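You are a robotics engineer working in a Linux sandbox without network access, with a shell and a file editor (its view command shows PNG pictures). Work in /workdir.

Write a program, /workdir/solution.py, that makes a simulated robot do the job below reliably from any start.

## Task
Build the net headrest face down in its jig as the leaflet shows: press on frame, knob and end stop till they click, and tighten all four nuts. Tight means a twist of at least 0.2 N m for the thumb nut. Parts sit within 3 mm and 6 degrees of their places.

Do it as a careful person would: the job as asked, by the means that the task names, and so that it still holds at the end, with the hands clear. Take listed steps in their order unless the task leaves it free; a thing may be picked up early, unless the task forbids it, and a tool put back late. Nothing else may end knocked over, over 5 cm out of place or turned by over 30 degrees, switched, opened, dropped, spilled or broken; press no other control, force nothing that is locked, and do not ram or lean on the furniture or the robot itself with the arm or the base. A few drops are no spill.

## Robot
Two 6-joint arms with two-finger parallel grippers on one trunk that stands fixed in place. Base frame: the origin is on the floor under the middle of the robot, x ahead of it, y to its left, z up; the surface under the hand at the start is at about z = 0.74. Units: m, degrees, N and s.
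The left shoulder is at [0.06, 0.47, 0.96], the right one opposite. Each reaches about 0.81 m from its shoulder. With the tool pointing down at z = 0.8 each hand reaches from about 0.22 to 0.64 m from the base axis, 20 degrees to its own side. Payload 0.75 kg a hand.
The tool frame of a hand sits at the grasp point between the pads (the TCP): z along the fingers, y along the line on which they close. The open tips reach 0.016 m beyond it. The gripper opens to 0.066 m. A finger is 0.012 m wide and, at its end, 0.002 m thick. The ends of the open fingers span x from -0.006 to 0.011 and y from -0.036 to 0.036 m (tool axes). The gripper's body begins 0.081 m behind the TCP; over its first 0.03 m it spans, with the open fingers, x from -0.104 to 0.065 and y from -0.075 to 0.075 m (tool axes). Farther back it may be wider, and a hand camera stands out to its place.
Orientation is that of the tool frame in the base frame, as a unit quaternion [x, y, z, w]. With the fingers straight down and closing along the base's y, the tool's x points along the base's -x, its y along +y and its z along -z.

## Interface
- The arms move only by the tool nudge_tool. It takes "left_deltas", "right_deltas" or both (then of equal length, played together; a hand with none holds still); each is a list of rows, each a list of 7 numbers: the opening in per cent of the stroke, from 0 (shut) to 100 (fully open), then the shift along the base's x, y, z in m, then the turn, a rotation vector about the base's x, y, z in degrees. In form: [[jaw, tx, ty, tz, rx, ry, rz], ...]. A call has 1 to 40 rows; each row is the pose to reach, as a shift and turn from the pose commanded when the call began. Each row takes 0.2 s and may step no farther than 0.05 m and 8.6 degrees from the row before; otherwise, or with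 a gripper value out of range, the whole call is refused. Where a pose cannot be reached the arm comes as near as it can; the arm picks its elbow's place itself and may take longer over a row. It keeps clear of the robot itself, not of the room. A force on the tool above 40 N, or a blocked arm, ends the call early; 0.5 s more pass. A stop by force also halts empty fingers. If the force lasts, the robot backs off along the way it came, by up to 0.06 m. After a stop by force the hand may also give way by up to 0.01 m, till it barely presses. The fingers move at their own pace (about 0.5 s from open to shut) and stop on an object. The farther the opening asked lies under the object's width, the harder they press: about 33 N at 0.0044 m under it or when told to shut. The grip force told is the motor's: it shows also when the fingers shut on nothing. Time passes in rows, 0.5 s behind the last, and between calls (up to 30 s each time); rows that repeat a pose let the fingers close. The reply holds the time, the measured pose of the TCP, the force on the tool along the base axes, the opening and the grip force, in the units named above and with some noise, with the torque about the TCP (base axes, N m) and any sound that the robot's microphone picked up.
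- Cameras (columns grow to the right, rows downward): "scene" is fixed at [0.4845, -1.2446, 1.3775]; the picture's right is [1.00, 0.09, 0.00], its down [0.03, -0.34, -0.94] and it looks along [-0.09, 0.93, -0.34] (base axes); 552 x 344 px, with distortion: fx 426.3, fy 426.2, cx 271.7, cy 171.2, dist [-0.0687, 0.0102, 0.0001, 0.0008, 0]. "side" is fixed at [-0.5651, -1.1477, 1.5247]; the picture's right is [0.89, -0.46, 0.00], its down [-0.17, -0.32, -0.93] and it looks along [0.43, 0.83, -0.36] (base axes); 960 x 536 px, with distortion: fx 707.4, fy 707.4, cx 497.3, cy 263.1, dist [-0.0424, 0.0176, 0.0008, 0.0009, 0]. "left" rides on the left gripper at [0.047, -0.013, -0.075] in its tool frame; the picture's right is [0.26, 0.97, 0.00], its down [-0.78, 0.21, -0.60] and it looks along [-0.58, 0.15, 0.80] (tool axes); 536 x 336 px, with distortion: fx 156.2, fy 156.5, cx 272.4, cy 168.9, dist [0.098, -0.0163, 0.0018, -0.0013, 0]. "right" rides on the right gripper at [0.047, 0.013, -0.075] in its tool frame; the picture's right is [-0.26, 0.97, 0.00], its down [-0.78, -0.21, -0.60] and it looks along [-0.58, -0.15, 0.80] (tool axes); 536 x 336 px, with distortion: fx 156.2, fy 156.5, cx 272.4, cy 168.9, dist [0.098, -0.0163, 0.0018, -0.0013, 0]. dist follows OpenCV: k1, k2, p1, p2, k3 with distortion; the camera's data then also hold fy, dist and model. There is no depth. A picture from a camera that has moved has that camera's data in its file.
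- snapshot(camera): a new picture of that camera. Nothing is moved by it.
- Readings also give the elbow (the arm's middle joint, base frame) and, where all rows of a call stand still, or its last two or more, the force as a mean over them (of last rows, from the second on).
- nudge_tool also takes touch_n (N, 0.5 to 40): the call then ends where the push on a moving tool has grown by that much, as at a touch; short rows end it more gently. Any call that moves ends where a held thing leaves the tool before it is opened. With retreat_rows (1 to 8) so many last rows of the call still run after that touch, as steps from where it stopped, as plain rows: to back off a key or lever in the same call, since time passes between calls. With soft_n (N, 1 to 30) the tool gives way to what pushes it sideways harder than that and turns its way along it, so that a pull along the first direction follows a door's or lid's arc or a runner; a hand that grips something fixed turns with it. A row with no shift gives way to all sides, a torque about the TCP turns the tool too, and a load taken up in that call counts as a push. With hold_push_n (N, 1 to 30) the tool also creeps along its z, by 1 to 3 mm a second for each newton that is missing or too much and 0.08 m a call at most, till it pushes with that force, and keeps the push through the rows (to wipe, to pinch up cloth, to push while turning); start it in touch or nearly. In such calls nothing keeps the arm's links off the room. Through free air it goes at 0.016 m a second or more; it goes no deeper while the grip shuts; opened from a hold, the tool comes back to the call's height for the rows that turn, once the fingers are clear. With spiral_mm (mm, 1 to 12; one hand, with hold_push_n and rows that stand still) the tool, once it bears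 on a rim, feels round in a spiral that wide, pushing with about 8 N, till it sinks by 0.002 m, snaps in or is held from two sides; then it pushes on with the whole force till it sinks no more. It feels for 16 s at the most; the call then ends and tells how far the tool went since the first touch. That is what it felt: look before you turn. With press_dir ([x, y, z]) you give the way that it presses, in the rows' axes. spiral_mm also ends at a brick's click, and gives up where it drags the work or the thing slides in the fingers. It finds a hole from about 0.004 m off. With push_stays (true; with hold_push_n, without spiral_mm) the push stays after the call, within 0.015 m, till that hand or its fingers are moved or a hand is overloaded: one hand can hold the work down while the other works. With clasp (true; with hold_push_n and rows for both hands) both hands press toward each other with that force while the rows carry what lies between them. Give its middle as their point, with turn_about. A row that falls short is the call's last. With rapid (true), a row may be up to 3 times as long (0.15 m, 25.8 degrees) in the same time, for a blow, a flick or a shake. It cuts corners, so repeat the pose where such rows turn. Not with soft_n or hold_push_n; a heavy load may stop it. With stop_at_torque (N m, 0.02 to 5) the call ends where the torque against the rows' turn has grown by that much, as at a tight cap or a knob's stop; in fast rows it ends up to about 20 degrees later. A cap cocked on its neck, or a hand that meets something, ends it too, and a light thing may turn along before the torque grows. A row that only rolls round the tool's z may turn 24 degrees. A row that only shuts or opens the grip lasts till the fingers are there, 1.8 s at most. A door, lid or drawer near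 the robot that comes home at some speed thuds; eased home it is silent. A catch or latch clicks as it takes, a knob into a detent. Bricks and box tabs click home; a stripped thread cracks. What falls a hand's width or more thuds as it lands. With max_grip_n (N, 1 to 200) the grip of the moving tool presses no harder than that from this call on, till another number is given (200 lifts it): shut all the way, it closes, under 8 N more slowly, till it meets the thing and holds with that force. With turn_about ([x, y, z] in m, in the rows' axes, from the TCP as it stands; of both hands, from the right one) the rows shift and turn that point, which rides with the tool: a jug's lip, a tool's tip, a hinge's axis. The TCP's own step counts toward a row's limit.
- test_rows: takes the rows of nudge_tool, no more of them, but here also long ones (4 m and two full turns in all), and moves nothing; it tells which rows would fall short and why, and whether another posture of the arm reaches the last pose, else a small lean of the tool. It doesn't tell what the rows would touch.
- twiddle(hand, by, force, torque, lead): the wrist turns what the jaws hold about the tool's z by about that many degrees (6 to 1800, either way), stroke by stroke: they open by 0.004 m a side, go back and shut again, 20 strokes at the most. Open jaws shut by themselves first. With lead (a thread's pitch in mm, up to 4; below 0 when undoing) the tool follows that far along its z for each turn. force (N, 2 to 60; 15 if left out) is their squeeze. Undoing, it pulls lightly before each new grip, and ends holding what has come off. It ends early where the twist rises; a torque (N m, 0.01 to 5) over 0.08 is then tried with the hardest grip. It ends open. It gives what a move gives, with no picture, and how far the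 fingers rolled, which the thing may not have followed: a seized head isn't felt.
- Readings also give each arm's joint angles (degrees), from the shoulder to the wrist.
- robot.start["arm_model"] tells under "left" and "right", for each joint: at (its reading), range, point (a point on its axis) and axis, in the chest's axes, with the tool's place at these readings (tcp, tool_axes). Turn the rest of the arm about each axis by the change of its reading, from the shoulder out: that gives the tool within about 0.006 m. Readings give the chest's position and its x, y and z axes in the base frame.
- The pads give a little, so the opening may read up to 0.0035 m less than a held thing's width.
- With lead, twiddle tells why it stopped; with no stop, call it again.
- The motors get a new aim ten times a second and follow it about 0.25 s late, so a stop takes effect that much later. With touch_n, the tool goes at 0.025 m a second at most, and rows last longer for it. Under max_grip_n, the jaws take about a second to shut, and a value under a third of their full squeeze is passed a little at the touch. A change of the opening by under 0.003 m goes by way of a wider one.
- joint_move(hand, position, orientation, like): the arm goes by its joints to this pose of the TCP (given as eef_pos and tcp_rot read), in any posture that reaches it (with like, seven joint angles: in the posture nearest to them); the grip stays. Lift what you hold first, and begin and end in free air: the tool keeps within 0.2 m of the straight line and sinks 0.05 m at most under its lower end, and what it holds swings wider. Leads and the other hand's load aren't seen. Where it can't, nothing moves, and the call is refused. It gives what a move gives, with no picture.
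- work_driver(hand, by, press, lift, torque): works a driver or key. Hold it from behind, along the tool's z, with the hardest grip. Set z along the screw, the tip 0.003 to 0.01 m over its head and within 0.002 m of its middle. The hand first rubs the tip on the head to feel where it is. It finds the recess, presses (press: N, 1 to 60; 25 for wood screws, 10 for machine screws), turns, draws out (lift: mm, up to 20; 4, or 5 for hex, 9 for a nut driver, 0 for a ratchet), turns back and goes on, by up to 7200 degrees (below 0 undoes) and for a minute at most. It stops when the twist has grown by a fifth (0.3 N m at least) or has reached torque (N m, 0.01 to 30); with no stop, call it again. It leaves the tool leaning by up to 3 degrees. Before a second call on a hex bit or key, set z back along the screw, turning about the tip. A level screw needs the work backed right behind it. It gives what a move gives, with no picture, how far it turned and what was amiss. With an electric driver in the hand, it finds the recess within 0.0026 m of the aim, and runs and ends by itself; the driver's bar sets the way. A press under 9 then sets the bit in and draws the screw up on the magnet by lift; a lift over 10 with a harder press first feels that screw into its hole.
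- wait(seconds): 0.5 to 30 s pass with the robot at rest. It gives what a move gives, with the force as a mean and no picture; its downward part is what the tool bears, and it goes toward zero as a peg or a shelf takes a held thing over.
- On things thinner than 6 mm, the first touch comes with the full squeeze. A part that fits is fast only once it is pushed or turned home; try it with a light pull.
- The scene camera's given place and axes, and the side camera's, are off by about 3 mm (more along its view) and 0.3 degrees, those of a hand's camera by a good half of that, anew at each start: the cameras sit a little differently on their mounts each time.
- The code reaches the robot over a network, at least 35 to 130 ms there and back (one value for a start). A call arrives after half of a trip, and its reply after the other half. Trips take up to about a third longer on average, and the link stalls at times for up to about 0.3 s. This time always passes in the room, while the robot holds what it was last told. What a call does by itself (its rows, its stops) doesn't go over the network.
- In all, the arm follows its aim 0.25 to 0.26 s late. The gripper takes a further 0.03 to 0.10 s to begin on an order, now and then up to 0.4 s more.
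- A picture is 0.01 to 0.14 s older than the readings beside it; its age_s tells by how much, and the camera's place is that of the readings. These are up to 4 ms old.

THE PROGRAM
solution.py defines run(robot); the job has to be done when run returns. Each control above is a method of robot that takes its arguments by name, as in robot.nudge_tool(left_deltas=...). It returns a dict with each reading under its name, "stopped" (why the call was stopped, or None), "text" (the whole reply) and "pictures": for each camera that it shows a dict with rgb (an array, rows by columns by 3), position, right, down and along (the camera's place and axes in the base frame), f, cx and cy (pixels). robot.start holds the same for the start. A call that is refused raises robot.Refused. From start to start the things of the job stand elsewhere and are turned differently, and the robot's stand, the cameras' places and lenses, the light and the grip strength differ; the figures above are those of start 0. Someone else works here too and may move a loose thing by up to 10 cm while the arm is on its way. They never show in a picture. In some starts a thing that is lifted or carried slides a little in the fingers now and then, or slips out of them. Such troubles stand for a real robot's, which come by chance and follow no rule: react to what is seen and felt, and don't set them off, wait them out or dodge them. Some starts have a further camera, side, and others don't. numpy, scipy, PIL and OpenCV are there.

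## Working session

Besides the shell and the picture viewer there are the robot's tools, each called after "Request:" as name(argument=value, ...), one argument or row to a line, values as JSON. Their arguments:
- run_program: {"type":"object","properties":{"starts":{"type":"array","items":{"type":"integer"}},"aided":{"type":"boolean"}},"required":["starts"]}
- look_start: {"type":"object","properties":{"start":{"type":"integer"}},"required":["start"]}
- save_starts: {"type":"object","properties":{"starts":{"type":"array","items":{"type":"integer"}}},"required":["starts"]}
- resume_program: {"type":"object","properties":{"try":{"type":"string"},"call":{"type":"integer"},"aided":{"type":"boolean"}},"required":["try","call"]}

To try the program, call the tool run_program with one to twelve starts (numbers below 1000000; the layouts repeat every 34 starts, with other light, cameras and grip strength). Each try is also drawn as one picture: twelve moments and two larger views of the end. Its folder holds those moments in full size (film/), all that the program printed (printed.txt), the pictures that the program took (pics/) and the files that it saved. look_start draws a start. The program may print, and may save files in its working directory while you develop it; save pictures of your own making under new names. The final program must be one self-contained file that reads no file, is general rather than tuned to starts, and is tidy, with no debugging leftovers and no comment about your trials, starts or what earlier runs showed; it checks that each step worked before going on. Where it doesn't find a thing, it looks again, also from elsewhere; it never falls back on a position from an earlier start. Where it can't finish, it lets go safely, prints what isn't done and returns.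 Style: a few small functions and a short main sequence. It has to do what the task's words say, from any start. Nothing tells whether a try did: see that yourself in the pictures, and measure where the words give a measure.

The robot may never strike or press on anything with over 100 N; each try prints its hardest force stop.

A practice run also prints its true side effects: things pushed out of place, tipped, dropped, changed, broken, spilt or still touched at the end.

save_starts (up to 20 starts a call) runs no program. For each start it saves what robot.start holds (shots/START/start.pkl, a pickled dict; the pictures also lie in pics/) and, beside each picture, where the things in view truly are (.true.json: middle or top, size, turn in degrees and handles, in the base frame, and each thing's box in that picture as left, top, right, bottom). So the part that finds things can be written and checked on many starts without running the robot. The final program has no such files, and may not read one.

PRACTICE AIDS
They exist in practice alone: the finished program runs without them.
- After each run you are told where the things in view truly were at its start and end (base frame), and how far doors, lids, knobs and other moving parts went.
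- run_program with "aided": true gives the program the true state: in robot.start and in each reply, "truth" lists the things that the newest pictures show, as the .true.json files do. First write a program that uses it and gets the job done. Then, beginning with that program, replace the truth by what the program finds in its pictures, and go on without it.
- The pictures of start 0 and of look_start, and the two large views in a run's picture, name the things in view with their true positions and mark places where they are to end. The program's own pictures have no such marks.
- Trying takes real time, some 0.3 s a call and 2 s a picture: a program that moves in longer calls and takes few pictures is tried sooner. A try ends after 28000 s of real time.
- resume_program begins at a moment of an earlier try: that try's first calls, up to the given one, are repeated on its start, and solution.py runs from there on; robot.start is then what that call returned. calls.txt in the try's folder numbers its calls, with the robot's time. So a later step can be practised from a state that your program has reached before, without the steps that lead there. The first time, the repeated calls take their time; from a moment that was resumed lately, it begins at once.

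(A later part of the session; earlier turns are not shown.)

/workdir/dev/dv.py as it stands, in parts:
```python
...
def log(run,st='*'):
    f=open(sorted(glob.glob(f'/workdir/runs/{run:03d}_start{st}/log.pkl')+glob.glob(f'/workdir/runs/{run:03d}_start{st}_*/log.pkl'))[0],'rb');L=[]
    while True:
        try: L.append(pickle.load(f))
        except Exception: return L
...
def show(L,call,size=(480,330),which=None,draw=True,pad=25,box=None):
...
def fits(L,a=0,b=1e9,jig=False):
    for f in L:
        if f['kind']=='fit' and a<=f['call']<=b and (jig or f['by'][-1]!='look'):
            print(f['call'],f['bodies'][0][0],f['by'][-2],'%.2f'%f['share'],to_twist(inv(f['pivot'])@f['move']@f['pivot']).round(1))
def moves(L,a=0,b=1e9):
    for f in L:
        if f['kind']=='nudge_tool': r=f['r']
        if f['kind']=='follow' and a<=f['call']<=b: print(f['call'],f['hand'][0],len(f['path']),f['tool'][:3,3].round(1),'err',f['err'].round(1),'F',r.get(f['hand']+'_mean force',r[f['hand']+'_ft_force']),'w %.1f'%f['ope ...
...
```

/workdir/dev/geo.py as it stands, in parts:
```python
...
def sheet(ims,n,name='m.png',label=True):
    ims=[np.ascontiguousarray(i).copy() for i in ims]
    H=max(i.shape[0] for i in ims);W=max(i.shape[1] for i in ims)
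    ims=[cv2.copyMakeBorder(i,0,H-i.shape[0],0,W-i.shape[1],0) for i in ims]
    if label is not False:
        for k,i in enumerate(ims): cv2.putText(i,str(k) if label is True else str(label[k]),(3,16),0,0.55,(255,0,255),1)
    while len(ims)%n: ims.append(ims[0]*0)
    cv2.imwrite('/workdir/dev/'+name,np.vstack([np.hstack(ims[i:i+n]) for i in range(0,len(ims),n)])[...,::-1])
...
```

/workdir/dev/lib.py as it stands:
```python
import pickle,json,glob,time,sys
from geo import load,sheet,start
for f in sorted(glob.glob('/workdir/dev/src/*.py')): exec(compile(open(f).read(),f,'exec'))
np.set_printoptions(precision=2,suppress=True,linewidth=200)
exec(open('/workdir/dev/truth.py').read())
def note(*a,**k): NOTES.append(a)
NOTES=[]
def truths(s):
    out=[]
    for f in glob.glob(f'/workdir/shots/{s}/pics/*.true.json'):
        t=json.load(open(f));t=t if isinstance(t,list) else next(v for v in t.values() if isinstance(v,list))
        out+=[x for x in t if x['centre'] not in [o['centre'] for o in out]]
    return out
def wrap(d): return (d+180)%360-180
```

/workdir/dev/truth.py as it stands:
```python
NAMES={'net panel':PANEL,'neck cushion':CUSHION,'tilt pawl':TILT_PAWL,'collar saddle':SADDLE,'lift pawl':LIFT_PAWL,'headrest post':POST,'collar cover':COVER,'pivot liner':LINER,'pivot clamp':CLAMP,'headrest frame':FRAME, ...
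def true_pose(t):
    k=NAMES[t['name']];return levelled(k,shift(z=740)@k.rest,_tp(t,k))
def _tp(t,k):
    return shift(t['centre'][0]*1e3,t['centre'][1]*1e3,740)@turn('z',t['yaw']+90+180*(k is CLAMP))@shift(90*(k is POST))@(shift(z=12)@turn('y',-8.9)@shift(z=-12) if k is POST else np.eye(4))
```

```bash
cd /workdir/dev; cat src/i_build.py src/j_main.py; cat mk.sh main6.py tail.py f.sh
```

```text
# ---------------------------------------------------------------- handling

def track_held(cell, arm, view):
    """Measures how the held part sits in the fingers, in which it may have slid down or swung."""
    part, pads = arm.held, arm.tool() @ shift(*PAD)
    part.pose, downward = arm.tool() @ inv(arm.anchor), np.r_[pads[2, :3] * [1, 0, 1], 0, 0, 0]
    sliding = np.diag(np.square([2, 0.6, 2, 1.5, 9, 1.5])) + 16 * np.outer(downward, downward)
    pose, share = cell.locate([view], part, [0.8, 0.6, 0.25, 1, 1.5, 1], pads)
    slid, slid_share = cell.locate([view], part, sliding, pads, 20)
    note('held', to_twist(inv(pads) @ pose @ inv(part.pose) @ pads), share, to_twist(inv(pads) @ slid @ inv(part.pose) @ pads), slid_share)
    moved = np.subtract(*(view.project(apply(each, part.kind.balls[:, :3])) for each in (slid, pose)))
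    gain = slid_share - share + (contrast(view, Part(part.kind, slid)) - contrast(view, Part(part.kind, pose))) / 2
    risen = max((slid @ inv(pose) @ pads - pads)[2, 3], 0)
    if slid_share > 0.45 and gain > 0.15 + 0.04 * risen and np.median(np.linalg.norm(moved, axis=1)) > 2:
        pose, arm.anchor = slid, inv(slid) @ arm.tool()
    part.pose, arm.grip = pose, inv(pose) @ arm.tool()


def pick_up(cell, plan):
    arm, part = cell.arms[plan.hand], plan.part
    note('plan', part.kind.name, plan.hand, plan.cost, plan.grip[:3, 3], Rotation.from_matrix(plan.grip[:3, :3]).as_euler('ZXY', True), plan.goal[:3, 3])
    arm.jaws, part.pose = plan.opening, plan.start
    clear = apply(part.pose, part.kind.balls[:, :3])[:, 2].max() - apply(part.pose @ plan.grip, PAD)[2] + 14
    for height, doubt, reach in ((clear + 50, 6, 18), (clear + 12, 2.5, 10), (clear - 3, 1.5, 8)):
        if height > clear + 20:
            cell.travel(arm, shift(z=height) @ part.pose @ plan.grip)
        else:
            arm.glide(shift(z=height) @ part.pose @ plan.grip, learn=True)
        pose, share = cell.locate([cell.look(arm)], part, [doubt, doubt, 0.5, 0.25, 0.25, doubt], reach=reach)
        note('seen', offset(part.pose, pose), share)
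        if share < 0.35:
            cell.forget(part, part.fallen())
            raise Trouble(f"the {part.kind.name} isn't where it was")
        part.pose = levelled(part.kind, part.pose, pose)
    part.pose = pose
    arm.glide(pose @ plan.grip, step=7)
    note('at grip', offset(pose @ plan.grip, arm.tool()))
    arm.set_jaws(0)
    note('width', arm.opening, plan.width, offset(pose @ plan.grip, arm.tool()))
    if abs(arm.opening + 1.5 - plan.width) > 3.5:
        cell.forget(part, dropped=True)
        raise Trouble(f"the fingers missed the {part.kind.name}")
    pads = plan.grip @ shift(*PAD)
    slack = to_twist(inv(pose @ pads) @ arm.tool() @ shift(*PAD))
    arm.held = part
    arm.grip = arm.anchor = pads @ from_twist(slack * [1, 0, 1, 0, 1, 0]) @ inv(shift(*PAD))
    arm.lift(30)
    track_held(cell, arm, cell.look(arm))


def let_go(arm):
    arm.held = None
    arm.set_jaws(arm.opening + 8)
    arm.lift(40)


def put_down(cell, arm, spot, doubtful):
    """Lays the held part on a spot; where it is doubtful how it then lies, it will be looked at again."""
    part = arm.held
    cell.travel(arm, shift(z=20) @ spot @ arm.grip)
    track_held(cell, arm, cell.look(arm))
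    arm.glide(*shift(z=[10, -1]) @ spot @ arm.grip, step=6, short=9)
    part.pose = levelled(part.kind, spot, part.pose)
    let_go(arm)
    if doubtful:
        cell.forget(part, dropped=True)


def sight(cell, arm, seat, place):
    """The tool pose that puts the held part at its place on its base, from a picture of both."""
    view, base = cell.look(arm), cell.fitted(seat.base)
    track_held(cell, arm, view)
    pose, _ = cell.locate([view], base, [1, 1, 0.4, 0.15, 0.15, 0.5], base.pose @ place, 6)
    tips = min(4, 130 / np.abs(arm.held.kind.balls).max()) * np.mgrid[-1:1:9j, -1:1:9j].reshape(2, -1)
    goals = pose @ place @ turn("x", tips[0]) @ turn("y", tips[1]) @ arm.grip
    short = -cell.calibration.room(arm.hand, shift(z=-4) @ goals)
    goal = goals[np.argmin(np.hypot(*tips) + 5 * short.clip(0))]
    if clearance(shift(z=seat.sunk) @ goal, gripper_balls(arm.opening), cell.bodies(arm.held)) < -3:
        raise Trouble(f"the {seat.kind.name} has slid too far in the fingers")
    return goal


def push_home(cell, arm, seat, place, goal, slack):
    """Pushes a part down its guides, harder each time, and tells whether it clicked or came to the bottom."""
    bottom = shift(*offset(goal, arm.tool())[:2], seat.sunk or -4) @ goal
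    for push in seat.snaps or (0, 3):
        arm.glide(bottom, step=4, short=9, push=push)
        landed = offset(sight(cell, arm, seat, place) @ inv(arm.grip), arm.held.pose)
        note('down', landed, seat.sunk, arm.clicks)
        down = landed[2] < seat.sunk + slack
        if arm.clicks > 0 or down and not seat.snaps:
            return True
        if np.hypot(*landed[:2]) > 3.5 or landed[2] < -3:
            return False
    return landed[2] < 1.5


def insert(cell, arm, seat, place):
    """Sets the held part into its guides, trying round the spot where it lands on their rim."""
    hover, pushes = seat.entry + 3 + 0.02 * np.abs(seat.kind.balls).max(), 0
    cell.travel(arm, shift(z=hover + 25) @ cell.fitted(seat.base).pose @ place @ arm.grip)
    arm.glide(shift(z=hover + 8) @ sight(cell, arm, seat, place), step=8, learn=True)
    goal = sight(cell, arm, seat, place)
    for attempt in range(16):
        aim = shift(*apply(turn("z", 137.5 * attempt), (0.45 * np.sqrt(attempt) * (attempt % 4 > 0), 0, 0)))
        arm.glide(*shift(z=[hover + 6, hover]) @ aim @ goal, step=7, learn=True)
        goal = sight(cell, arm, seat, place)
        arm.glide(shift(z=seat.entry - 7) @ aim @ goal, step=3)
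        landed = offset(goal @ inv(arm.grip), arm.held.pose)
        note('in', aim[:2, 3], landed, seat.entry)
        skid = max(np.hypot(*landed[:2]) - 2, 0) * bool(seat.snaps)
        if arm.clicks > 0 or landed[2] + skid < seat.entry - 2.5 + 0.1 * attempt:
            if push_home(cell, arm, seat, place, goal, min(2.7 + attempt / 4, 4)):
                return
            pushes += 1
            if pushes == (2 if seat.snaps else 6):
                break
    raise Trouble(f"the {seat.kind.name} doesn't go into its place")


def move_aside(cell, plan):
    fallen = plan.part.fallen()
    pick_up(cell, plan)
    put_down(cell, cell.arms[plan.hand], plan.goal, doubtful=fallen)


def fetch(cell, seat):
    """Picks a part up in a grip that can bring it to its seat, and returns the plan for that."""
    for detours_left in range(9, -1, -1):
        find_missing(cell)
        plan, last = plan_next(cell, seat, detours_left)
        if last:
            pick_up(cell, plan)
            return plan
        move_aside(cell, plan)
    raise Trouble(f"no hand gets a grip on the {seat.kind.name}")


def sits_right(cell, arm, part, proud=0.0):
    """Whether a part is level and in its seat, proud by so much, as seen from where the hand is or else from all round."""
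    def shown_by(views):
        part.pose = due = cell.fitted(part.seat.base).pose @ part.seat.pose @ shift(z=proud)
        pose, share = cell.locate(views, part, [0.8, 0.8, 2.5, 3, 3, 1.5])
        error = offset(due @ shift(*part.kind.middle), pose @ shift(*part.kind.middle))
        note('rest', error, share)
        part.pose, _ = cell.locate(views, part, [1, 1, 0.01, 0.01, 0.01, 1])
        return share > 0.4 and error[2] < 2.8 and np.hypot(*error[:2]) < 3 and np.abs(error[3:]).max() < 5

    return shown_by([cell.look(arm)]) or shown_by(look_round(cell, part.middle(), 130 + part.kind.size.max() / 3))


def bring(cell, seat):
    """Brings a part to its seat and leaves it there."""
    plan = fetch(cell, seat)
    arm, part = cell.arms[plan.hand], plan.part
    arm.clicks = 0
    try:
        insert(cell, arm, seat, seat.pose @ inv(seat.place()) @ plan.goal)
    except Trouble:
        if arm.clicks < 1:
            raise
    part.seat, part.fitter, part.clicked = seat, arm, arm.clicks > 0
    let_go(arm)
    return part


def fit_part(cell, seat):
    part = cell.seated(seat) or bring(cell, seat)
    if not sits_right(cell, part.fitter, part, THREAD * (part.kind is NUT)) and not part.clicked:
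        cell.forget(part, dropped=True)
        raise Trouble(f"the {part.kind.name} doesn't sit right")


def stroke(arm, nut, tools, torque, slow=False):
    """Grips a nut afresh and turns it through the tool's poses; tells whether its twist rose to the torque."""
    def reached():
        return np.argmin([np.linalg.norm(offset(arm.tool(), tool)) for tool in tools])

    tools = shift(z=max(THREAD - nut.turned / 360, 1.2)) @ tools
    arm.glide(*tools[reached()::-1], step=6, learn=True)
    if np.linalg.norm(offset(arm.tool(), tools[0])[:3]) > 3:
        note('again', offset(tools[0], arm.tool()))
        arm.glide(*shift(z=[14, 0]) @ tools[0], step=6, learn=True)
    arm.set_jaws(0)
    if abs(arm.opening - 24.5) > 2.5 or nut.turned > 4000:
        raise Trouble("a thumb nut doesn't screw down")
    stopped = not arm.glide(*tools[1:7 if slow else None], swing=2 if slow else 7.6, stop_at_torque=torque)
    nut.turned += SWING * reached()
    note('turn', arm.opening, reached(), offset(tools[reached()], arm.tool()), torque, stopped)
    arm.set_jaws(NUT_JAWS)
    return stopped


def tighten(cell, seat):
    """Spins a nut down stroke by stroke till it is tight, and proves that with a slow, harder stroke."""
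    nut, tight = cell.seated(seat), False
    hand, tools = plan_strokes(cell, nut, cell.fitted(seat.base).pose @ seat.pose)
    arm = cell.arms[hand]
    note('strokes', hand, len(tools), tools[0][:3, 2])
    arm.jaws = NUT_JAWS
    cell.travel(arm, shift(z=34) @ tools[0])
    while not tight:
        tight = stroke(arm, nut, tools, 0.22) and any(stroke(arm, nut, tools, torque, True) for torque in (0.32, 0.23))
    arm.lift(40)
    note('turned', nut.turned)
    cell.fitted(POST).pose = seat_of(POST).place()  # The nuts draw the post into its detents.
    if not sits_right(cell, arm, nut):
        raise Trouble("a thumb nut is stiff before it is down")


def recover(cell):
    """Lays down what a hand still holds, and opens and lifts the hands."""
    for arm in cell.arms.values():
        for _ in range(3):
            with contextlib.suppress(Trouble):
                if arm.held and arm.opening > 5:
                    arm.lift(35)
                    put_down(cell, arm, plan_laying(cell, arm), doubtful=True)
        if arm.held:
            cell.forget(arm.held, dropped=True)
        if arm.jaws == 0:
            with contextlib.suppress(Trouble):
                let_go(arm)


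# ---------------------------------------------------------------- the job

STEPS = [*[(fit_part, seat) for seat in SEATS if seat.base is not POST],
         *[(tighten, seat) for seat in SEATS if seat.kind is NUT],
         *[(fit_part, seat) for seat in SEATS if seat.base is POST]]


def persist(cell, job, *what):
    """Does a job, and begins it afresh, a few times over, where it goes wrong."""
    for _ in range(8):
        try:
            return job(cell, *what)
        except (Trouble, ValueError) as trouble:
            print(f"Trying again: {trouble}")
            recover(cell)
    raise Trouble("a step keeps going wrong")


def run(robot):
    cell, to_do = Cell(robot), list(STEPS)
    try:
        persist(cell, find_jig)
        for arm in cell.arms.values():
            persist(cell, calibrate, arm)
        while to_do:
            persist(cell, *to_do[0])
            to_do.pop(0)
    except Trouble:
        print("Not done:", ", ".join(f"{'tighten' if job is tighten else 'fit'} {seat.kind.name}" for job, seat in to_do))
    for arm in cell.arms.values():
        with contextlib.suppress(Trouble):
            persist(cell, Cell.park, arm)
#!/bin/bash
# mk.sh main.py "RESUME=None;LAST=3"
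cd /workdir/dev; (cat src/*.py truth.py; echo "RESUME=None;LAST=99;$2"; [ -n "$1" ] && cat $1; cat tail.py) > ../solution.py; python -m py_compile ../solution.py
def true_part(cell,views,lost):
    k=lost.kind;T=[t for t in DEV['truth_seen'] if NAMES.get(t['name']) is k]
    cen=lambda t:np.array(t['centre'])*1e3-[*cell.true_jig,740]
    T=[t for t in T if all(np.linalg.norm(cen(t)-p.middle())>14 for p in cell.parts if p.kind is k)]
    if not T: return None,None
    t=T[-1];H=[]
    for b in range(0,360,15) if 4<t['tilt']<176 else (0,):
        R=turn('x',t['tilt'])@turn('z',b)
        for a in ([t['yaw']+90+180*(k is CLAMP)-yaw_of(R)] if abs(R[2,1])<.97 else range(0,360,20)):
            H.append(shift(*cen(t))@turn('z',a)@R@shift(*-k.middle))
    F=[cell.locate(views,Part(k,h),[2.5,2.5,.7,2,2,3]) for h in H];pose,sh=max(F,key=lambda f:f[1])
    note('true part',k.name,cen(t),t['tilt'],sh,tilt_of(pose));return Part(k,pose),t
def scrutinise_aided(cell,lost,far=True):
    k=lost.kind;DEV['truth_seen']=[];p=lost;A=[]
    if far:
        A=look_round(cell, lost.middle() * [1, 1, 0.3], 240);p,t=true_part(cell,A,lost)
        if not p: return
    V=look_round(cell,p.middle(),115+k.size.max()/3);p,t=true_part(cell,V,lost)
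    if not p: return
    dump(kind='case',name=k.name,far=[(v.call,v.pose) for v in A],near=[(v.call,v.pose) for v in V],lost=lost.pose,pose=p.pose,t=t,parts=[(q.kind.name,q.pose,bool(q.seat)) for q in cell.parts],leaflet=cell.leaflet,values=cell.calibration.values)
    if t['tilt']<2 and t['foot_top_z'][0]<.742: p.pose=levelled(k,k.rest,p.pose)
    cell.parts.append(p)
_insert=insert;RNG=np.random.default_rng()
def insert(cell,arm,seat,place):
    if DEV['mode']=='drop' and seat not in DEV.setdefault('dropped',[]) and RNG.random()<.75:
        DEV['dropped'].append(seat)
        path=plan_path(cell,arm,cell.calibration.joints(arm.hand,shift(z=seat.entry+30)@cell.fitted(seat.base).pose@place@arm.grip).clip(LOWEST,HIGHEST))
        n=max(1,int((len(path)-1)*RNG.uniform(.35,1)));arm.follow(path[:n]);arm.jaws=arm.opening+12;arm.follow(path[n:n+1]);arm.set_jaws(0)
        raise Trouble('practice drop of '+seat.kind.name)
    DEV.setdefault('dropped',[]).append(seat)
    return _insert(cell,arm,seat,place)
def flips(cell):
    find_missing(cell)
    for k in (END_STOP,TILT_PAWL,CLAMP,LINER,COVER,KNOB,LIFT_PAWL):
      try:
        part=cell.loose(k)[0]
        for rests in (sorted(k.rests[1],key=lambda s:abs(s[2,:3]@k.size))[:2],k.rests[2]):
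            O=[]
            for rest in rests:
                spots,costs=free_spots(cell,part,rest)
                for hand in SHOULDERS:
                    remote=2*costs+((np.linalg.norm((cell.calibration.jig()@spots-SHOULDERS[hand])[:,:2,3],axis=1)-390)/70)**2
                    O+=[Plan(cell,hand,part,part.pose,spots[i]) for i in np.argsort(remote)[:6]]
            pl=cheapest(O);note('FLIP',k.name,pl.cost)
            if np.isinf(pl.cost): break
            move_aside(cell,pl);cell.parts=[p for p in cell.parts if p is not part];scrutinise_aided(cell,part,False);find_missing(cell);part=cell.parts[-1]
        for n in range(4):
            if part.fallen():
                pl=plan_righting(cell,part);note('RIGHT',k.name,tilt_of(part.pose),pl and pl.cost)
                if not pl: break
                move_aside(cell,pl)
                if part in cell.parts: cell.parts.remove(part)
                scrutinise_aided(cell,part,False);find_missing(cell);part=cell.parts[-1]
      except Trouble as e:
        note('TROUBLE',e,show=True);recover(cell);find_missing(cell)
if not TIGHT: STEPS=[s for s in STEPS if s[0] is not tighten]
import builtins
def print(*a):
    s=' '.join(map(str,a))
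    if s.startswith(('Trying','Not done')):
        note('TROUBLE',s[:110].replace('Trying again: ',''),show='practice' not in s);cell=DEV['cell']
        if sys.exc_info()[0] is not Trouble: note(traceback.format_exc()[-600:],show=True)
        if 'seat' in DEV: tell_truth(cell,DEV['seat'].kind);checkpoint(cell,DEV['step'])
        DEV['bad']=DEV.get('bad',0)+('to be seen' in s)+('no hand' in s)/2
        if DEV['bad']>=1: raise KeyError('dev stop')
    else: builtins.print(s)
_persist=persist;_scrutinise=scrutinise;_look_round=look_round
def look_round(cell,*a):
    V=_look_round(cell,*a);DEV['rounds']=DEV.get('rounds',[])[-1:]+[V];return V
def scrutinise(cell,lost):
    if DEV['mode']!='plain' and AIDED: return scrutinise_aided(cell,lost)
    before=list(cell.parts);DEV['rounds']=[];_scrutinise(cell,lost);new=cell.parts[len(before):];A,V=DEV['rounds'][0],DEV['rounds'][-1]
    dump(kind='case',name=lost.kind.name,far=[(v.call,v.pose) for v in A],near=[(v.call,v.pose) for v in V],lost=lost.pose,pose=(new or [lost])[0].pose,t=dict(tilt=-1-(not new)),parts=[(q.kind.name,q.pose,bool(q.seat)) for q in before],leaflet=cell.leaflet,values=cell.calibration.values);tell_truth(cell,lost.kind)
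def persist(cell,job,*what):
    DEV['cell']=cell
    if job is find_jig:
        st=int(os.getcwd().split('start')[-1].split('mock')[-1].split('_')[0]);DEV['mode']=MODES.get(st,'plain');T=DEV['robot'].start.get('truth')
        if T: cell.true_jig=np.array([t for t in T if t['name']=='headrest post'][0]['centre'][:2])*1e3+[47,395];dump(kind='survey',truth=T)
    if (job,*what) in STEPS:
        if DEV['mode']=='flip': flips(cell);raise KeyError('flips done')
        DEV['seat'],DEV['step']=what[0],STEPS.index((job,*what));checkpoint(cell,DEV['step'])
    _persist(cell,job,*what)
    if (job,*what) in STEPS: tell_truth(cell,what[0].kind)
    if (job,*what)==STEPS[-1]: note('ALL DONE',show=True)

# ---- dev only
import pickle, time, os, sys, traceback, glob
np.set_printoptions(precision=1,suppress=True,linewidth=200)
DEV=dict(calls=0,truth=[],clock=0,cell=None,seen=[])
_LOG=open('log.pkl','wb');_TXT=open('notes.txt','w')
def dump(**k): pickle.dump(dict(call=DEV['calls'],**k),_LOG);_LOG.flush()
def fmt(a): return f'{a:.2f}' if isinstance(a,(float,np.floating)) else '['+' '.join(f'{x:.1f}' for x in a)+']' if isinstance(a,np.ndarray) and a.ndim==1 else str(a)
def note(*a,show=False):
    s=f"{DEV['calls']} {DEV['clock']:.0f}s "+' '.join(map(fmt,a));_TXT.write(s+'\n');_TXT.flush()
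    if show: print(s)
class Proxy:
    def __init__(s,r): s._r=r;s.start=r.start;s.Refused=r.Refused
    def __getattr__(s,n):
        if n.startswith('_'): raise AttributeError(n)
        def f(**k):
            try: r=getattr(s._r,n)(**k)
            except s.Refused as e: note('REFUSED',n,str(e)[:300]);raise
            DEV['calls']+=1;DEV['clock']=r.get('clock',DEV['clock'])
            if n=='snapshot' and r.get('truth'): DEV['truth']=r['truth'];DEV['truth_seen']=DEV.get('truth_seen',[])[-200:]+r['truth'];DEV['seen']+=[t for t in r['truth'] if t['name']=='thumb nut' and DEV['calls']<250 and all(np.abs(np.subtract(t['centre'],o['centre'])).max()>.01 for o in DEV['seen']+s.start['truth'])]
            d={a:b for a,b in r.items() if a!='pictures'}
            dump(kind=n,args=k,r=d)
            extra=[l for l in r['text'].split('\n') if l and not l.startswith(('left','right','chest','clock','stops so far'))]
            if n!='snapshot' and (r['stopped'] or extra): note('REPLY',n,r['stopped'],'|',' '.join(extra)[:400])
            return r
        return f
_fit=fit
def _name(shape): return next(k.name for k in (JIG,*KINDS) if k.shape is shape)
def fit(views,body,pivot,doubt,others=(),reach=8):
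    out=_fit(views,body,pivot,doubt,others,reach);by=[f.name for f in traceback.extract_stack()[-6:-1] if f.name[0]!='<']
    for view in views if 'examine' not in by and 'settle' not in by else (): dump(kind='fit',pic=getattr(view,'call',None),pose=view.pose,bodies=[(_name(body[0]),body[1])],others=[(_name(s),p) for s,p in others],pivot=pivot,doubt=doubt,reach=reach,move=out[0],share=out[1],by=by)
    return out
_view=Arm.view
def view_(s):
    v=_view(s);v.call=DEV['calls']
    dump(kind='view',hand=s.hand,joints=s.joints,opening=s.opening,tool=s.tool(),pose=v.pose,focal=v.focal,centre=v.centre,lens=v.lens,jig=s.calibration.jig(),png=cv2.imencode('.png',v.rgb.astype('u1'),[16,1])[1],free=cv2.imencode('.png',v.free)[1])
    return v
Arm.view=view_
_follow=Arm.follow
def follow_(s,path,learn=False,*a,**k):
    free=learn
    q0,trim=s.joints,s.trim.copy();r=_follow(s,path,free,*a,**k)
    dump(kind='follow',hand=s.hand,q0=q0,path=np.array(path),q=s.joints,aim=s.aim,trim=trim,free=free,held=s.held and s.held.kind.name,err=offset(s.calibration.tool(s.hand,path[-1]),s.tool()),tool=s.tool(),opening=s.opening)
    return r
Arm.follow=follow_
class _P(pickle.Pickler):
    def persistent_id(s,o):
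        if isinstance(o,Proxy): return 'robot'
        if isinstance(o,Seat): return 'S%d'%SEATS.index(o)
        if isinstance(o,Kind): return 'K'+o.name
        if isinstance(o,type) and globals().get(o.__name__) is o and o.__module__==Arm.__module__: return 'C'+o.__name__
class _U(pickle.Unpickler):
    def persistent_load(s,i):
        return DEV['robot'] if i=='robot' else SEATS[int(i[1:])] if i[0]=='S' else globals()[i[1:]] if i[0]=='C' else next(k for k in (JIG,*KINDS) if k.name==i[1:])
def checkpoint(cell,step):
    with open(f"state_{DEV['calls']}.pkl",'wb') as f: _P(f).dump((cell,step,DEV['calls']))
    note('== step',step,STEPS[step][1].kind.name if step<len(STEPS) else '','cpu %.0f'%time.process_time())
def restore(run,call):
    cell,step,DEV['calls']=_U(open(f'/workdir/runs/{run}/state_{call}.pkl','rb')).load()
    for a in cell.arms.values(): a.read(DEV['robot'].wait(seconds=0.5));a.take_aim()
    return cell,step
def tell_truth(cell,kind):
    for t in DEV['truth']:
        if NAMES.get(t['name']) is kind: note('truth',np.array(t['centre'])*1e3-[*cell.true_jig,740],t['yaw']+90,t['tilt'],np.array(t['foot_top_z'])*1e3-740)
_run=run
def run(robot):
    DEV['robot']=Proxy(robot)
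    try: _run(DEV['robot'])
    except KeyError as e: note(traceback.format_exc()[-500:] if 'dev' not in str(e) and 'flips' not in str(e) else e,show=True)
    except Exception: note(traceback.format_exc()[-700:],show=True)
    note('end cpu %.0f'%time.process_time())
#!/bin/bash
# f.sh run start from to [grep -v pattern]
awk -v a=$3 -v b=$4 '$1+0>=a && $1+0<=b' /workdir/runs/$(printf %03d $1)_start$2/notes.txt | grep -vE " ends |${5:-xxxx}" | cut -c1-${W:-130}
```

```bash
cd /workdir/dev; grep -nE "TROUBLE|== step" ../runs/026_start55/notes.txt | cut -c1-150; cat dv.py ed.py
```

```text
3:42 119s == step 0 net panel cpu 5
38:99 284s == step 1 cushion cpu 39
54:124 338s == step 2 frame cpu 42
85:168 420s == step 3 tilt pawl cpu 48
102:198 492s TROUBLE the tilt pawl has slid too far in the fingers
104:198 492s == step 3 tilt pawl cpu 53
149:303 793s TROUBLE the tilt pawl doesn't sit right
151:303 793s == step 3 tilt pawl cpu 109
199:442 1219s == step 4 liner cpu 191
216:466 1270s == step 5 liner cpu 195
270:549 1416s TROUBLE the liner doesn't go into its place
273:549 1416s == step 5 liner cpu 207
321:633 1604s TROUBLE the liner doesn't go into its place
324:633 1604s == step 5 liner cpu 232
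372:717 1792s TROUBLE the liner doesn't go into its place
375:717 1792s == step 5 liner cpu 257
423:801 1981s TROUBLE the liner doesn't go into its place
426:801 1981s == step 5 liner cpu 284
474:885 2170s TROUBLE the liner doesn't go into its place
477:885 2170s == step 5 liner cpu 311
525:969 2363s TROUBLE the liner doesn't go into its place
528:969 2363s == step 5 liner cpu 341
551:1013 2490s == step 6 saddle cpu 363
567:1037 2546s == step 7 lift pawl cpu 368
583:1059 2583s == step 8 post cpu 372
615:1112 2687s == step 9 clamp cpu 384
642:1155 2787s == step 10 clamp cpu 397
700:1244 2958s TROUBLE the clamp doesn't go into its place
703:1244 2958s == step 10 clamp cpu 413
757:1337 3152s TROUBLE the clamp doesn't go into its place
760:1337 3152s == step 10 clamp cpu 445
814:1423 3328s TROUBLE the clamp doesn't go into its place
817:1423 3328s == step 10 clamp cpu 477
848:1485 3488s == step 11 cover cpu 506
864:1508 3535s == step 12 thumb nut cpu 510
889:1542 3589s == step 13 thumb nut cpu 517
935:1609 3701s TROUBLE the thumb nut doesn't go into its place
938:1609 3701s == step 13 thumb nut cpu 529
990:1693 3864s TROUBLE the thumb nut doesn't go into its place
993:1693 3864s == step 13 thumb nut cpu 558
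1035:1767 4031s TROUBLE the thumb nut doesn't sit right
1038:1767 4031s == step 13 thumb nut cpu 588
1070:1827 4232s == step 14 thumb nut cpu 632
1087:1850 4286s == step 15 thumb nut cpu 646
1088:1850 4286s TROUBLE no hand gets a grip on the thumb nut
1091:1850 4286s == step 15 thumb nut cpu 658
1092:1850 4286s TROUBLE no hand gets a grip on the thumb nut
1095:1850 4286s == step 15 thumb nut cpu 669
from lib import *
KN={k.name:k for k in (JIG,*KINDS)}
def log(run,st='*'):
    f=open(sorted(glob.glob(f'/workdir/runs/{run:03d}_start{st}/log.pkl')+glob.glob(f'/workdir/runs/{run:03d}_start{st}_*/log.pkl'))[0],'rb');L=[]
    while True:
        try: L.append(pickle.load(f))
        except Exception: return L
def mkview(l):
    v=View(dict(rgb=cv2.imdecode(l['png'],1),f=l['focal'][0],fy=l['focal'][1],cx=l['centre'][0],cy=l['centre'][1],dist=l['lens']),l['pose']);v.free=cv2.imdecode(l['free'],0);v.l=l;return v
def B(b): return [(KN[n].shape,p) for n,p in b]
def show(L,call,size=(480,330),which=None,draw=True,pad=25,box=None):
    l=[l for l in L if l['kind']=='view' and l['call']<=call][-1];v=mkview(l);F=[f for f in L if f['kind']=='fit' and f['pic']==l['call']];P=[];txt=str(l['call'])
    for f in F:
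        v.pose=f['pose'];P.append(v.project(v.outline(*[(s,f['move']@p) for s,p in B(f['bodies'])][0],B(f['others']))[:,:3]));txt+=' %s %.2f'%(f['bodies'][0][0].split()[-1],f['share'])
    lo,hi=np.zeros(2),np.array([536.,336])
    if which is not None and len(P)>which and len(P[which]): lo,hi=P[which].min(0)-pad,P[which].max(0)+pad
    if box: lo,hi=np.array(box[:2],float),np.array(box[2:],float)
    k=(np.array(size)/(hi-lo)).min();o=np.array(size)/2-k*(lo+hi)/2
    im=cv2.warpAffine((255*(v.rgb/255)**0.75).astype('u1'),np.array([[k,0,o[0]],[0,k,o[1]]]),size,flags=cv2.INTER_CUBIC)
    for p,c in zip(P*draw,itertools.cycle([(255,255,0),(0,255,0),(255,0,255),(0,255,255)])):
        for u in (p*k+o).round().astype(int)[::1 if k>1.5 else 2]: cv2.circle(im,tuple(map(int,u)),int(k>3),c,-1)
    cv2.putText(im,txt,(3,15),0,0.5,(255,0,0),1);return im
def views(L,a=0,b=1e9): return [l['call'] for l in L if l['kind']=='view' and a<=l['call']<=b]
def fits(L,a=0,b=1e9,jig=False):
    for f in L:
        if f['kind']=='fit' and a<=f['call']<=b and (jig or f['by'][-1]!='look'):
            print(f['call'],f['bodies'][0][0],f['by'][-2],'%.2f'%f['share'],to_twist(inv(f['pivot'])@f['move']@f['pivot']).round(1))
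def moves(L,a=0,b=1e9):
    for f in L:
        if f['kind']=='nudge_tool': r=f['r']
        if f['kind']=='follow' and a<=f['call']<=b: print(f['call'],f['hand'][0],len(f['path']),f['tool'][:3,3].round(1),'err',f['err'].round(1),'F',r.get(f['hand']+'_mean force',r[f['hand']+'_ft_force']),'w %.1f'%f['opening'])
def mosaic(V,z=12,g=None,k=1):
    g=level_grid(*TABLE_AXES,z) if g is None else g;tot=0;W=1e-6
    for view in V:
        rays, pixels = view.pose[:3, 3] - g, view.project(g)
        w = view.shows(pixels) * unit(rays)[..., 2] ** 6 * 270 ** 2 / (rays ** 2).sum(-1);tot=tot+view.colours(pixels)/view.table_colour*[130,150,170]*w[...,None];W=W+w
    return cv2.resize((tot/W[...,None]).clip(0,255).astype('u1')[::-1,::-1],None,fx=k,fy=k)
def sub(p,*pairs):
    p='/workdir/dev/'+p;s=open(p).read()
    for a,b in pairs:
        assert a in s,(p,a);s=s.replace(a,b)
    open(p,'w').write(s)
def cut(p,a,b,new):
    p='/workdir/dev/'+p;s=open(p).read();i=s.index(a);j=s.index(b,i+1) if b else len(s);open(p,'w').write(s[:i]+new+s[j:])
```

```bash
cd /workdir/dev; W=120 ./f.sh 26 55 168 303 "held" | head -60; echo; W=120 ./f.sh 26 55 466 500 | head -30
```

```text
168 420s rest [0.9 -0.9 -0.4 0.1 -0.1 0.5] 0.60
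168 420s truth [1.0 -1.0 55.0] 0.00 0 [26.0 84.0]
168 420s == step 3 tilt pawl cpu 48
168 420s plan tilt pawl right 0.00 [3.2 0.0 21.6] [-0.0 0.0 -172.0] [-228.1 -115.6 0.0]
171 436s seen [0.4 -0.6 -0.1 -0.0 -0.0 0.8] 0.89
173 438s seen [0.3 0.2 -0.2 -0.1 -0.0 -0.1] 0.88
175 440s seen [0.1 0.1 -0.3 -0.1 -0.0 -0.4] 0.91
176 442s at grip [-0.0 0.0 1.1 0.0 -0.0 -0.0]
177 443s width 22.90 24.00 [-0.9 -0.5 1.2 -0.0 0.1 0.2]
184 460s plan tilt pawl left 2.50 [8.9 0.0 20.8] [-0.0 0.0 -140.0] [-21.3 0.0 43.3]
188 478s seen [0.1 -0.9 -0.1 -0.0 -0.1 0.0] 0.79
190 481s seen [-0.3 0.0 -0.0 -0.0 -0.0 0.6] 0.89
192 483s seen [0.2 0.0 0.1 -0.0 -0.0 -0.5] 0.87
193 485s at grip [0.3 -0.4 1.6 -0.3 -0.3 0.1]
194 486s width 22.90 24.00 [1.3 -0.7 2.5 -0.4 -0.5 0.3]
198 492s TROUBLE the tilt pawl has slid too far in the fingers
198 492s truth [-19.0 3.0 94.0] 1.00 13 [85.0 103.0]
198 492s == step 3 tilt pawl cpu 53
211 531s fallen tilt pawl 94:1.75-0.09 4:1.67-0.20 86:1.74+0.07 176:1.64-0.08 [-5.7 186.3 6.5]
217 553s fallen tilt pawl 94:1.68-0.21 4:1.63-0.18 86:1.68-0.04 176:1.62-0.08 [-6.2 186.1 7.0]
217 553s found fallen tilt pawl 1.68 [-6.2 186.1 7.0] 86.42
217 553s truth [-7.0 187.0 7.0] -70.00 90 [0.0 14.0]
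217 553s plan tilt pawl left 1.89 [13.6 -0.1 1.5] [-0.0 0.0 -75.0] [-147.7 233.6 7.0]
219 568s seen [-0.2 -0.5 0.1 -0.1 -0.0 0.7] 0.72
221 570s seen [-0.7 0.0 0.1 -0.1 -0.0 0.4] 0.58
223 572s seen [-0.0 0.0 0.2 -0.2 -0.0 0.3] 0.51
224 575s at grip [-1.3 -0.1 -1.8 0.1 0.4 -0.1]
225 576s width 22.90 24.00 [-1.7 -0.6 -1.7 -0.1 0.5 -0.3]
239 614s fallen tilt pawl 2:1.70-0.19 89:1.70+0.13 178:1.69-0.08 91:1.69-0.01 [-143.8 240.0 6.7]
245 638s fallen tilt pawl 4:1.68-0.19 95:1.63-0.19 176:1.66-0.08 86:1.64+0.16 [-144.2 239.6 6.8]
245 638s found fallen tilt pawl 1.64 [-144.1 239.7 6.5] 85.85
245 638s truth [-144.0 239.0 7.0] 83.00 90 [0.0 14.0]
245 638s plan tilt pawl left 4.24 [-11.3 -0.1 20.1] [-0.0 0.0 135.0] [8.8 392.6 0.0]
247 650s seen [-0.2 0.3 0.0 0.0 0.0 -0.7] 0.78
249 652s seen [0.0 -0.2 0.2 0.0 0.0 1.0] 0.81
251 654s seen [-0.1 -0.0 0.1 0.0 0.0 0.2] 0.74
252 656s at grip [-0.4 0.8 0.6 0.1 -0.0 -0.1]
253 658s width 22.90 25.00 [0.5 0.9 0.6 0.1 -0.1 0.1]
266 691s fallen tilt pawl 93:1.76+0.16 2:1.68+0.20 87:1.76-0.04 178:1.68-0.08 [12.9 394.7 7.3]
272 713s fallen tilt pawl 91:1.59-0.18 1:1.63+0.24 89:1.58-0.04 179:1.63-0.08 [12.7 394.8 7.4]
272 713s found fallen tilt pawl 1.63 [13.2 394.8 6.7] 0.00
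272 713s truth [12.0 395.0 7.0] -42.00 0 [0.0 14.0]
272 713s plan tilt pawl left 2.47 [8.9 0.0 20.8] [-0.0 0.0 -140.0] [-21.3 0.0 43.3]
274 723s seen [-0.2 -0.6 -0.1 -0.0 -0.0 -0.5] 0.92
276 725s seen [-0.1 0.1 -0.1 -0.0 -0.0 0.7] 0.89
278 727s seen [-0.2 -0.2 -0.1 -0.0 -0.0 -0.3] 0.92
279 729s at grip [-1.5 -0.2 -1.8 -0.4 0.5 0.0]
280 731s width 22.90 24.00 [0.1 -0.5 -0.2 -0.5 0.2 0.0]
290 752s in [0.0 0.0] [-4.0 -4.5 -1.1 -0.0 0.0 -0.7] 5.20
292 754s down [0.1 -1.0 2.1 0.0 0.3 0.2] 1.80 0
295 758s rest [-0.6 0.2 0.0 -1.0 -0.8 1.1] 0.31
303 793s rest [-0.8 0.3 2.6 0.2 -1.7 0.1] 0.26
303 793s TROUBLE the tilt pawl doesn't sit right
303 793s truth [-19.0 0.0 54.0] 12.00 50 [42.0 66.0]
303 793s == step 3 tilt pawl cpu 109

466 1270s rest [-0.9 1.7 -0.9 -1.4 0.6 0.4] 0.93
466 1270s truth [-41.0 -39.0 51.0] 180.00 0 [43.0 59.0]
466 1270s truth [-279.0 -322.0 8.0] 55.00 0 [0.0 16.0]
466 1270s == step 5 liner cpu 195
466 1270s plan liner right 0.94 [0.0 7.6 22.0] [90.0 0.0 -148.0] [-223.4 101.6 0.0]
468 1280s seen [0.8 -0.8 -0.1 -0.0 0.0 0.5] 0.92
470 1282s seen [-0.0 -0.2 -0.3 -0.0 0.0 0.3] 0.87
472 1284s seen [0.4 0.3 -0.3 -0.0 0.0 -0.4] 0.87
473 1286s at grip [-1.0 -0.4 -0.2 -0.2 0.2 0.2]
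474 1287s width 23.20 24.00 [-0.8 -0.8 -0.3 -0.2 0.2 0.2]
476 1289s held [0.4 -0.3 0.1 0.0 -0.6 -0.4] 0.81 [-0.3 -0.5 1.6 0.2 -1.4 -0.7] 0.84
478 1295s held [0.1 -0.2 0.0 -0.1 0.2 -0.2] 0.64 [-0.0 -0.3 0.3 -0.2 1.0 -0.3] 0.66
481 1301s plan liner left 0.82 [0.0 6.3 22.4] [90.0 0.0 -156.0] [-42.1 40.1 43.3]
484 1315s seen [0.9 0.4 -0.2 -0.0 -0.0 0.1] 0.91
486 1318s seen [0.2 -0.3 -0.3 0.0 0.0 -0.0] 0.92
488 1320s seen [-0.0 0.0 -0.5 0.0 0.0 -0.4] 0.90
489 1322s at grip [0.4 0.0 1.2 -0.2 -0.0 0.1]
490 1323s width 23.20 24.00 [0.3 0.1 1.5 -0.2 -0.1 0.1]
492 1325s held [-3.0 0.8 -0.2 0.2 -0.1 0.1] 0.71 [-2.6 0.8 -1.0 0.3 -0.4 0.3] 0.73
495 1337s held [-3.0 0.7 -0.2 0.1 -0.2 0.2] 0.75 [-2.5 0.6 -1.3 0.3 -0.6 0.3] 0.77
497 1339s held [-3.0 0.8 -0.2 0.1 -0.1 0.2] 0.76 [-2.6 0.7 -1.0 0.3 -0.4 0.3] 0.76
499 1342s held [-3.0 0.8 -0.2 0.1 -0.2 0.2] 0.74 [-2.7 0.7 -1.0 0.3 -0.6 0.3] 0.74
500 1344s in [0.0 0.0] [1.6 -1.6 5.6 -0.4 -0.5 -0.2] 5.20
```

```bash
cd /workdir/dev; W=150 ./f.sh 26 55 194 198; W=150 ./f.sh 26 55 280 295;  W=120 ./f.sh 26 55 500 549 held | head -20; W=120 ./f.sh 26 55 969 1013 held | tail -8; cat lib.py | head -30
```

```text
194 486s width 22.90 24.00 [1.3 -0.7 2.5 -0.4 -0.5 0.3]
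196 488s held [-1.5 0.3 0.0 0.0 -1.8 -0.2] 0.65 [-4.8 0.2 9.0 -0.0 -12.5 -0.1] 0.83
198 492s held [0.1 0.1 0.0 -0.2 -0.7 -0.0] 0.78 [-0.0 0.2 0.8 -0.5 -1.7 -0.1] 0.76
198 492s TROUBLE the tilt pawl has slid too far in the fingers
198 492s truth [-19.0 3.0 94.0] 1.00 13 [85.0 103.0]
198 492s == step 3 tilt pawl cpu 53
280 731s width 22.90 24.00 [0.1 -0.5 -0.2 -0.5 0.2 0.0]
282 733s held [-0.9 0.4 -0.0 -0.1 -1.5 -0.1] 0.65 [-3.7 0.2 8.0 -0.2 -13.0 0.0] 0.84
285 745s held [0.1 0.1 0.0 -0.1 -0.7 0.0] 0.81 [-0.0 0.1 0.4 -0.1 -1.2 -0.0] 0.77
287 747s held [0.0 0.2 0.0 -0.2 -0.3 0.1] 0.80 [-0.2 0.2 0.6 -0.4 -0.7 0.0] 0.79
289 750s held [-0.0 0.2 0.0 -0.2 -0.3 0.1] 0.79 [-0.2 0.2 0.5 -0.5 -0.7 0.0] 0.78
290 752s in [0.0 0.0] [-4.0 -4.5 -1.1 -0.0 0.0 -0.7] 5.20
292 754s held [0.0 0.1 0.0 -0.2 -0.6 0.2] 0.76 [-1.2 0.2 -1.3 -0.3 -9.9 0.3] 0.54
292 754s down [0.1 -1.0 2.1 0.0 0.3 0.2] 1.80 0
295 758s rest [-0.6 0.2 0.0 -1.0 -0.8 1.1] 0.31
500 1344s in [0.0 0.0] [1.6 -1.6 5.6 -0.4 -0.5 -0.2] 5.20
503 1348s in [-0.3 0.3] [3.5 -2.0 9.0 -0.5 -0.9 -0.2] 5.20
506 1352s in [0.1 -0.6] [1.3 -1.1 5.4 -0.3 -0.3 0.1] 5.20
509 1357s in [0.5 0.6] [2.8 -1.3 5.4 -0.4 -0.4 0.2] 5.20
512 1361s in [0.0 0.0] [2.1 -0.7 5.4 -0.4 -0.7 0.3] 5.20
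515 1366s in [0.8 -0.5] [2.8 -1.3 5.4 -0.6 -0.6 -0.1] 5.20
518 1370s in [-0.3 1.1] [-0.6 -0.7 4.5 -0.2 0.2 -0.0] 5.20
521 1375s in [-0.5 -1.1] [1.1 -2.4 5.5 -0.5 -0.4 -0.2] 5.20
524 1379s in [0.0 0.0] [3.9 -2.7 10.7 -0.6 -1.0 0.1] 5.20
527 1383s in [-1.2 0.5] [0.6 -1.2 5.7 -0.4 -0.5 0.1] 5.20
530 1388s in [0.6 -1.3] [4.7 -3.2 5.2 -0.6 -0.5 0.3] 5.20
533 1393s in [0.4 1.4] [2.4 0.5 5.6 -0.3 -0.8 0.0] 5.20
536 1397s in [0.0 0.0] [1.8 -2.3 5.3 -0.8 -0.6 -0.1] 5.20
539 1402s in [1.6 -0.4] [3.2 -1.7 5.5 -0.4 -0.4 -0.2] 5.20
542 1406s in [-1.0 1.4] [-2.7 1.4 -1.5 0.2 0.3 -0.2] 5.20
544 1407s down [0.5 -0.4 6.1 -0.4 -0.2 0.1] 1.80 0
546 1411s down [2.8 -2.3 10.2 -0.7 -0.6 -0.0] 1.80 0
549 1416s in [-0.2 -1.7] [2.7 -3.6 9.2 -0.7 -0.7 -0.2] 5.20
549 1416s TROUBLE the liner doesn't go into its place
549 1416s truth [-41.0 -39.0 51.0] 180.00 0 [43.0 59.0]
998 2461s width 23.20 24.00 [1.0 -1.2 -0.3 -0.3 -0.3 -0.1]
1008 2485s in [0.0 0.0] [-1.9 0.9 2.5 0.2 0.3 -0.3] 5.20
1010 2486s down [0.2 -0.5 2.9 -0.1 -0.1 -0.1] 1.80 0
1013 2490s rest [0.2 -0.9 -1.1 0.2 0.0 -0.4] 0.87
1013 2490s truth [-41.0 -40.0 51.0] 180.00 0 [43.0 59.0]
1013 2490s truth [-41.0 39.0 51.0] 179.00 0 [43.0 59.0]
1013 2490s == step 6 saddle cpu 363
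1013 2490s plan saddle right 2.34 [0.0 38.6 37.5] [90.0 0.0 -148.0] [-149.8 0.0 56.3]
import pickle,json,glob,time,sys
from geo import load,sheet,start
for f in sorted(glob.glob('/workdir/dev/src/*.py')): exec(compile(open(f).read(),f,'exec'))
np.set_printoptions(precision=2,suppress=True,linewidth=200)
exec(open('/workdir/dev/truth.py').read())
def note(*a,**k): NOTES.append(a)
NOTES=[]
def truths(s):
    out=[]
    for f in glob.glob(f'/workdir/shots/{s}/pics/*.true.json'):
        t=json.load(open(f));t=t if isinstance(t,list) else next(v for v in t.values() if isinstance(v,list))
        out+=[x for x in t if x['centre'] not in [o['centre'] for o in out]]
    return out
def wrap(d): return (d+180)%360-180
```

```bash
cd /workdir/dev; cat > q.py <<'E'
from dv import *
L=log(26,55)
fits(L,495,505,True);moves(L,495,510)
sheet([show(L,c) for c in (196,287,289,499)],2)
E
python q.py
```

```text
495 jig sight 0.88 [ 0.  -0.3  0.1 -0.1 -0.1  0.1]
495 liner track_held 0.75 [-3.   0.7 -0.2  0.1 -0.2  0.2]
495 liner track_held 0.77 [-2.5  0.6 -1.3  0.3 -0.6  0.3]
495 frame sight 0.55 [-0.7  1.3 -0.6  0.1  0.2  0.1]
497 jig sight 0.89 [ 0.1 -0.  -0.1 -0.  -0.  -0. ]
497 liner track_held 0.76 [-3.   0.8 -0.2  0.1 -0.1  0.2]
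497 liner track_held 0.76 [-2.6  0.7 -1.   0.3 -0.4  0.3]
497 frame sight 0.58 [-0.8  1.3 -0.3  0.   0.2  0.1]
499 jig sight 0.85 [-0.4 -0.6  0.4 -0.1  0.2  0.1]
499 liner track_held 0.74 [-3.   0.8 -0.2  0.1 -0.2  0.2]
499 liner track_held 0.74 [-2.7  0.7 -1.   0.3 -0.6  0.3]
499 frame sight 0.55 [-0.8  1.1 -0.3 -0.   0.2  0.1]
502 jig sight 0.86 [-0.4 -0.4  0.2 -0.1  0.2  0. ]
502 liner track_held 0.74 [-3.   0.8 -0.2  0.1 -0.2  0.2]
502 liner track_held 0.74 [-2.7  0.8 -0.7  0.4 -0.7  0.3]
502 frame sight 0.54 [-0.6  1.  -0.  -0.   0.2  0.1]
505 jig sight 0.86 [-0.4 -0.2  0.2 -0.1  0.1  0. ]
505 liner track_held 0.75 [-3.   0.8 -0.2  0.1 -0.1  0.1]
505 liner track_held 0.76 [-2.6  0.7 -1.1  0.4 -0.3  0.2]
505 frame sight 0.55 [-0.5  1.1 -0.1  0.   0.2  0.1]
496 l 2 [-39.   43.8  91.8] err [ 1.7 -0.3  7.8 -0.3 -0.5  0. ] F [8.2, -4.5, -0.9] w 23.2
498 l 3 [-42.1  44.7  72.9] err [-1.4  0.6 -3.4  0.2  0.4 -0.2] F [-11.4, 8.2, 3.2] w 23.2
500 l 3 [-39.3  42.4  73.5] err [ 1.4 -1.4  7.4 -0.4 -0.5 -0.2] F [12.4, -9.0, -0.3] w 23.2
501 l 3 [-41.9  44.5  73.1] err [-0.9  0.3 -3.3  0.1  0.3 -0.2] F [-3.7, 2.1, 2.4] w 23.2
503 l 3 [-37.3  42.   77.1] err [ 3.5 -2.1 10.8 -0.5 -0.9 -0.2] F [9.4, -6.3, -0.4] w 23.2
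504 l 2 [-40.8  44.3  74.4] err [-0.4  1.1 -2.2  0.2 -0.   0. ] F [5.5, -2.1, 1.1] w 23.2
506 l 3 [-39.3  42.9  73.4] err [ 1.1 -0.3  7.2 -0.3 -0.3  0.1] F [-8.3, 6.1, 7.6] w 23.2
507 l 3 [-39.6  45.3  74.8] err [ 0.4  0.8 -1.7  0.2  0.2  0.1] F [-9.7, 6.1, 1.2] w 23.2
509 l 4 [-37.9  42.5  73.6] err [ 2.2 -1.7  7.2 -0.4 -0.4  0.2] F [11.9, -8.2, -1.9] w 23.2
510 l 3 [-40.7  43.   74.8] err [-0.2 -0.6 -2.  -0.1  0.2 -0.1] F [-11.5, 7.4, 1.1] w 23.2
```

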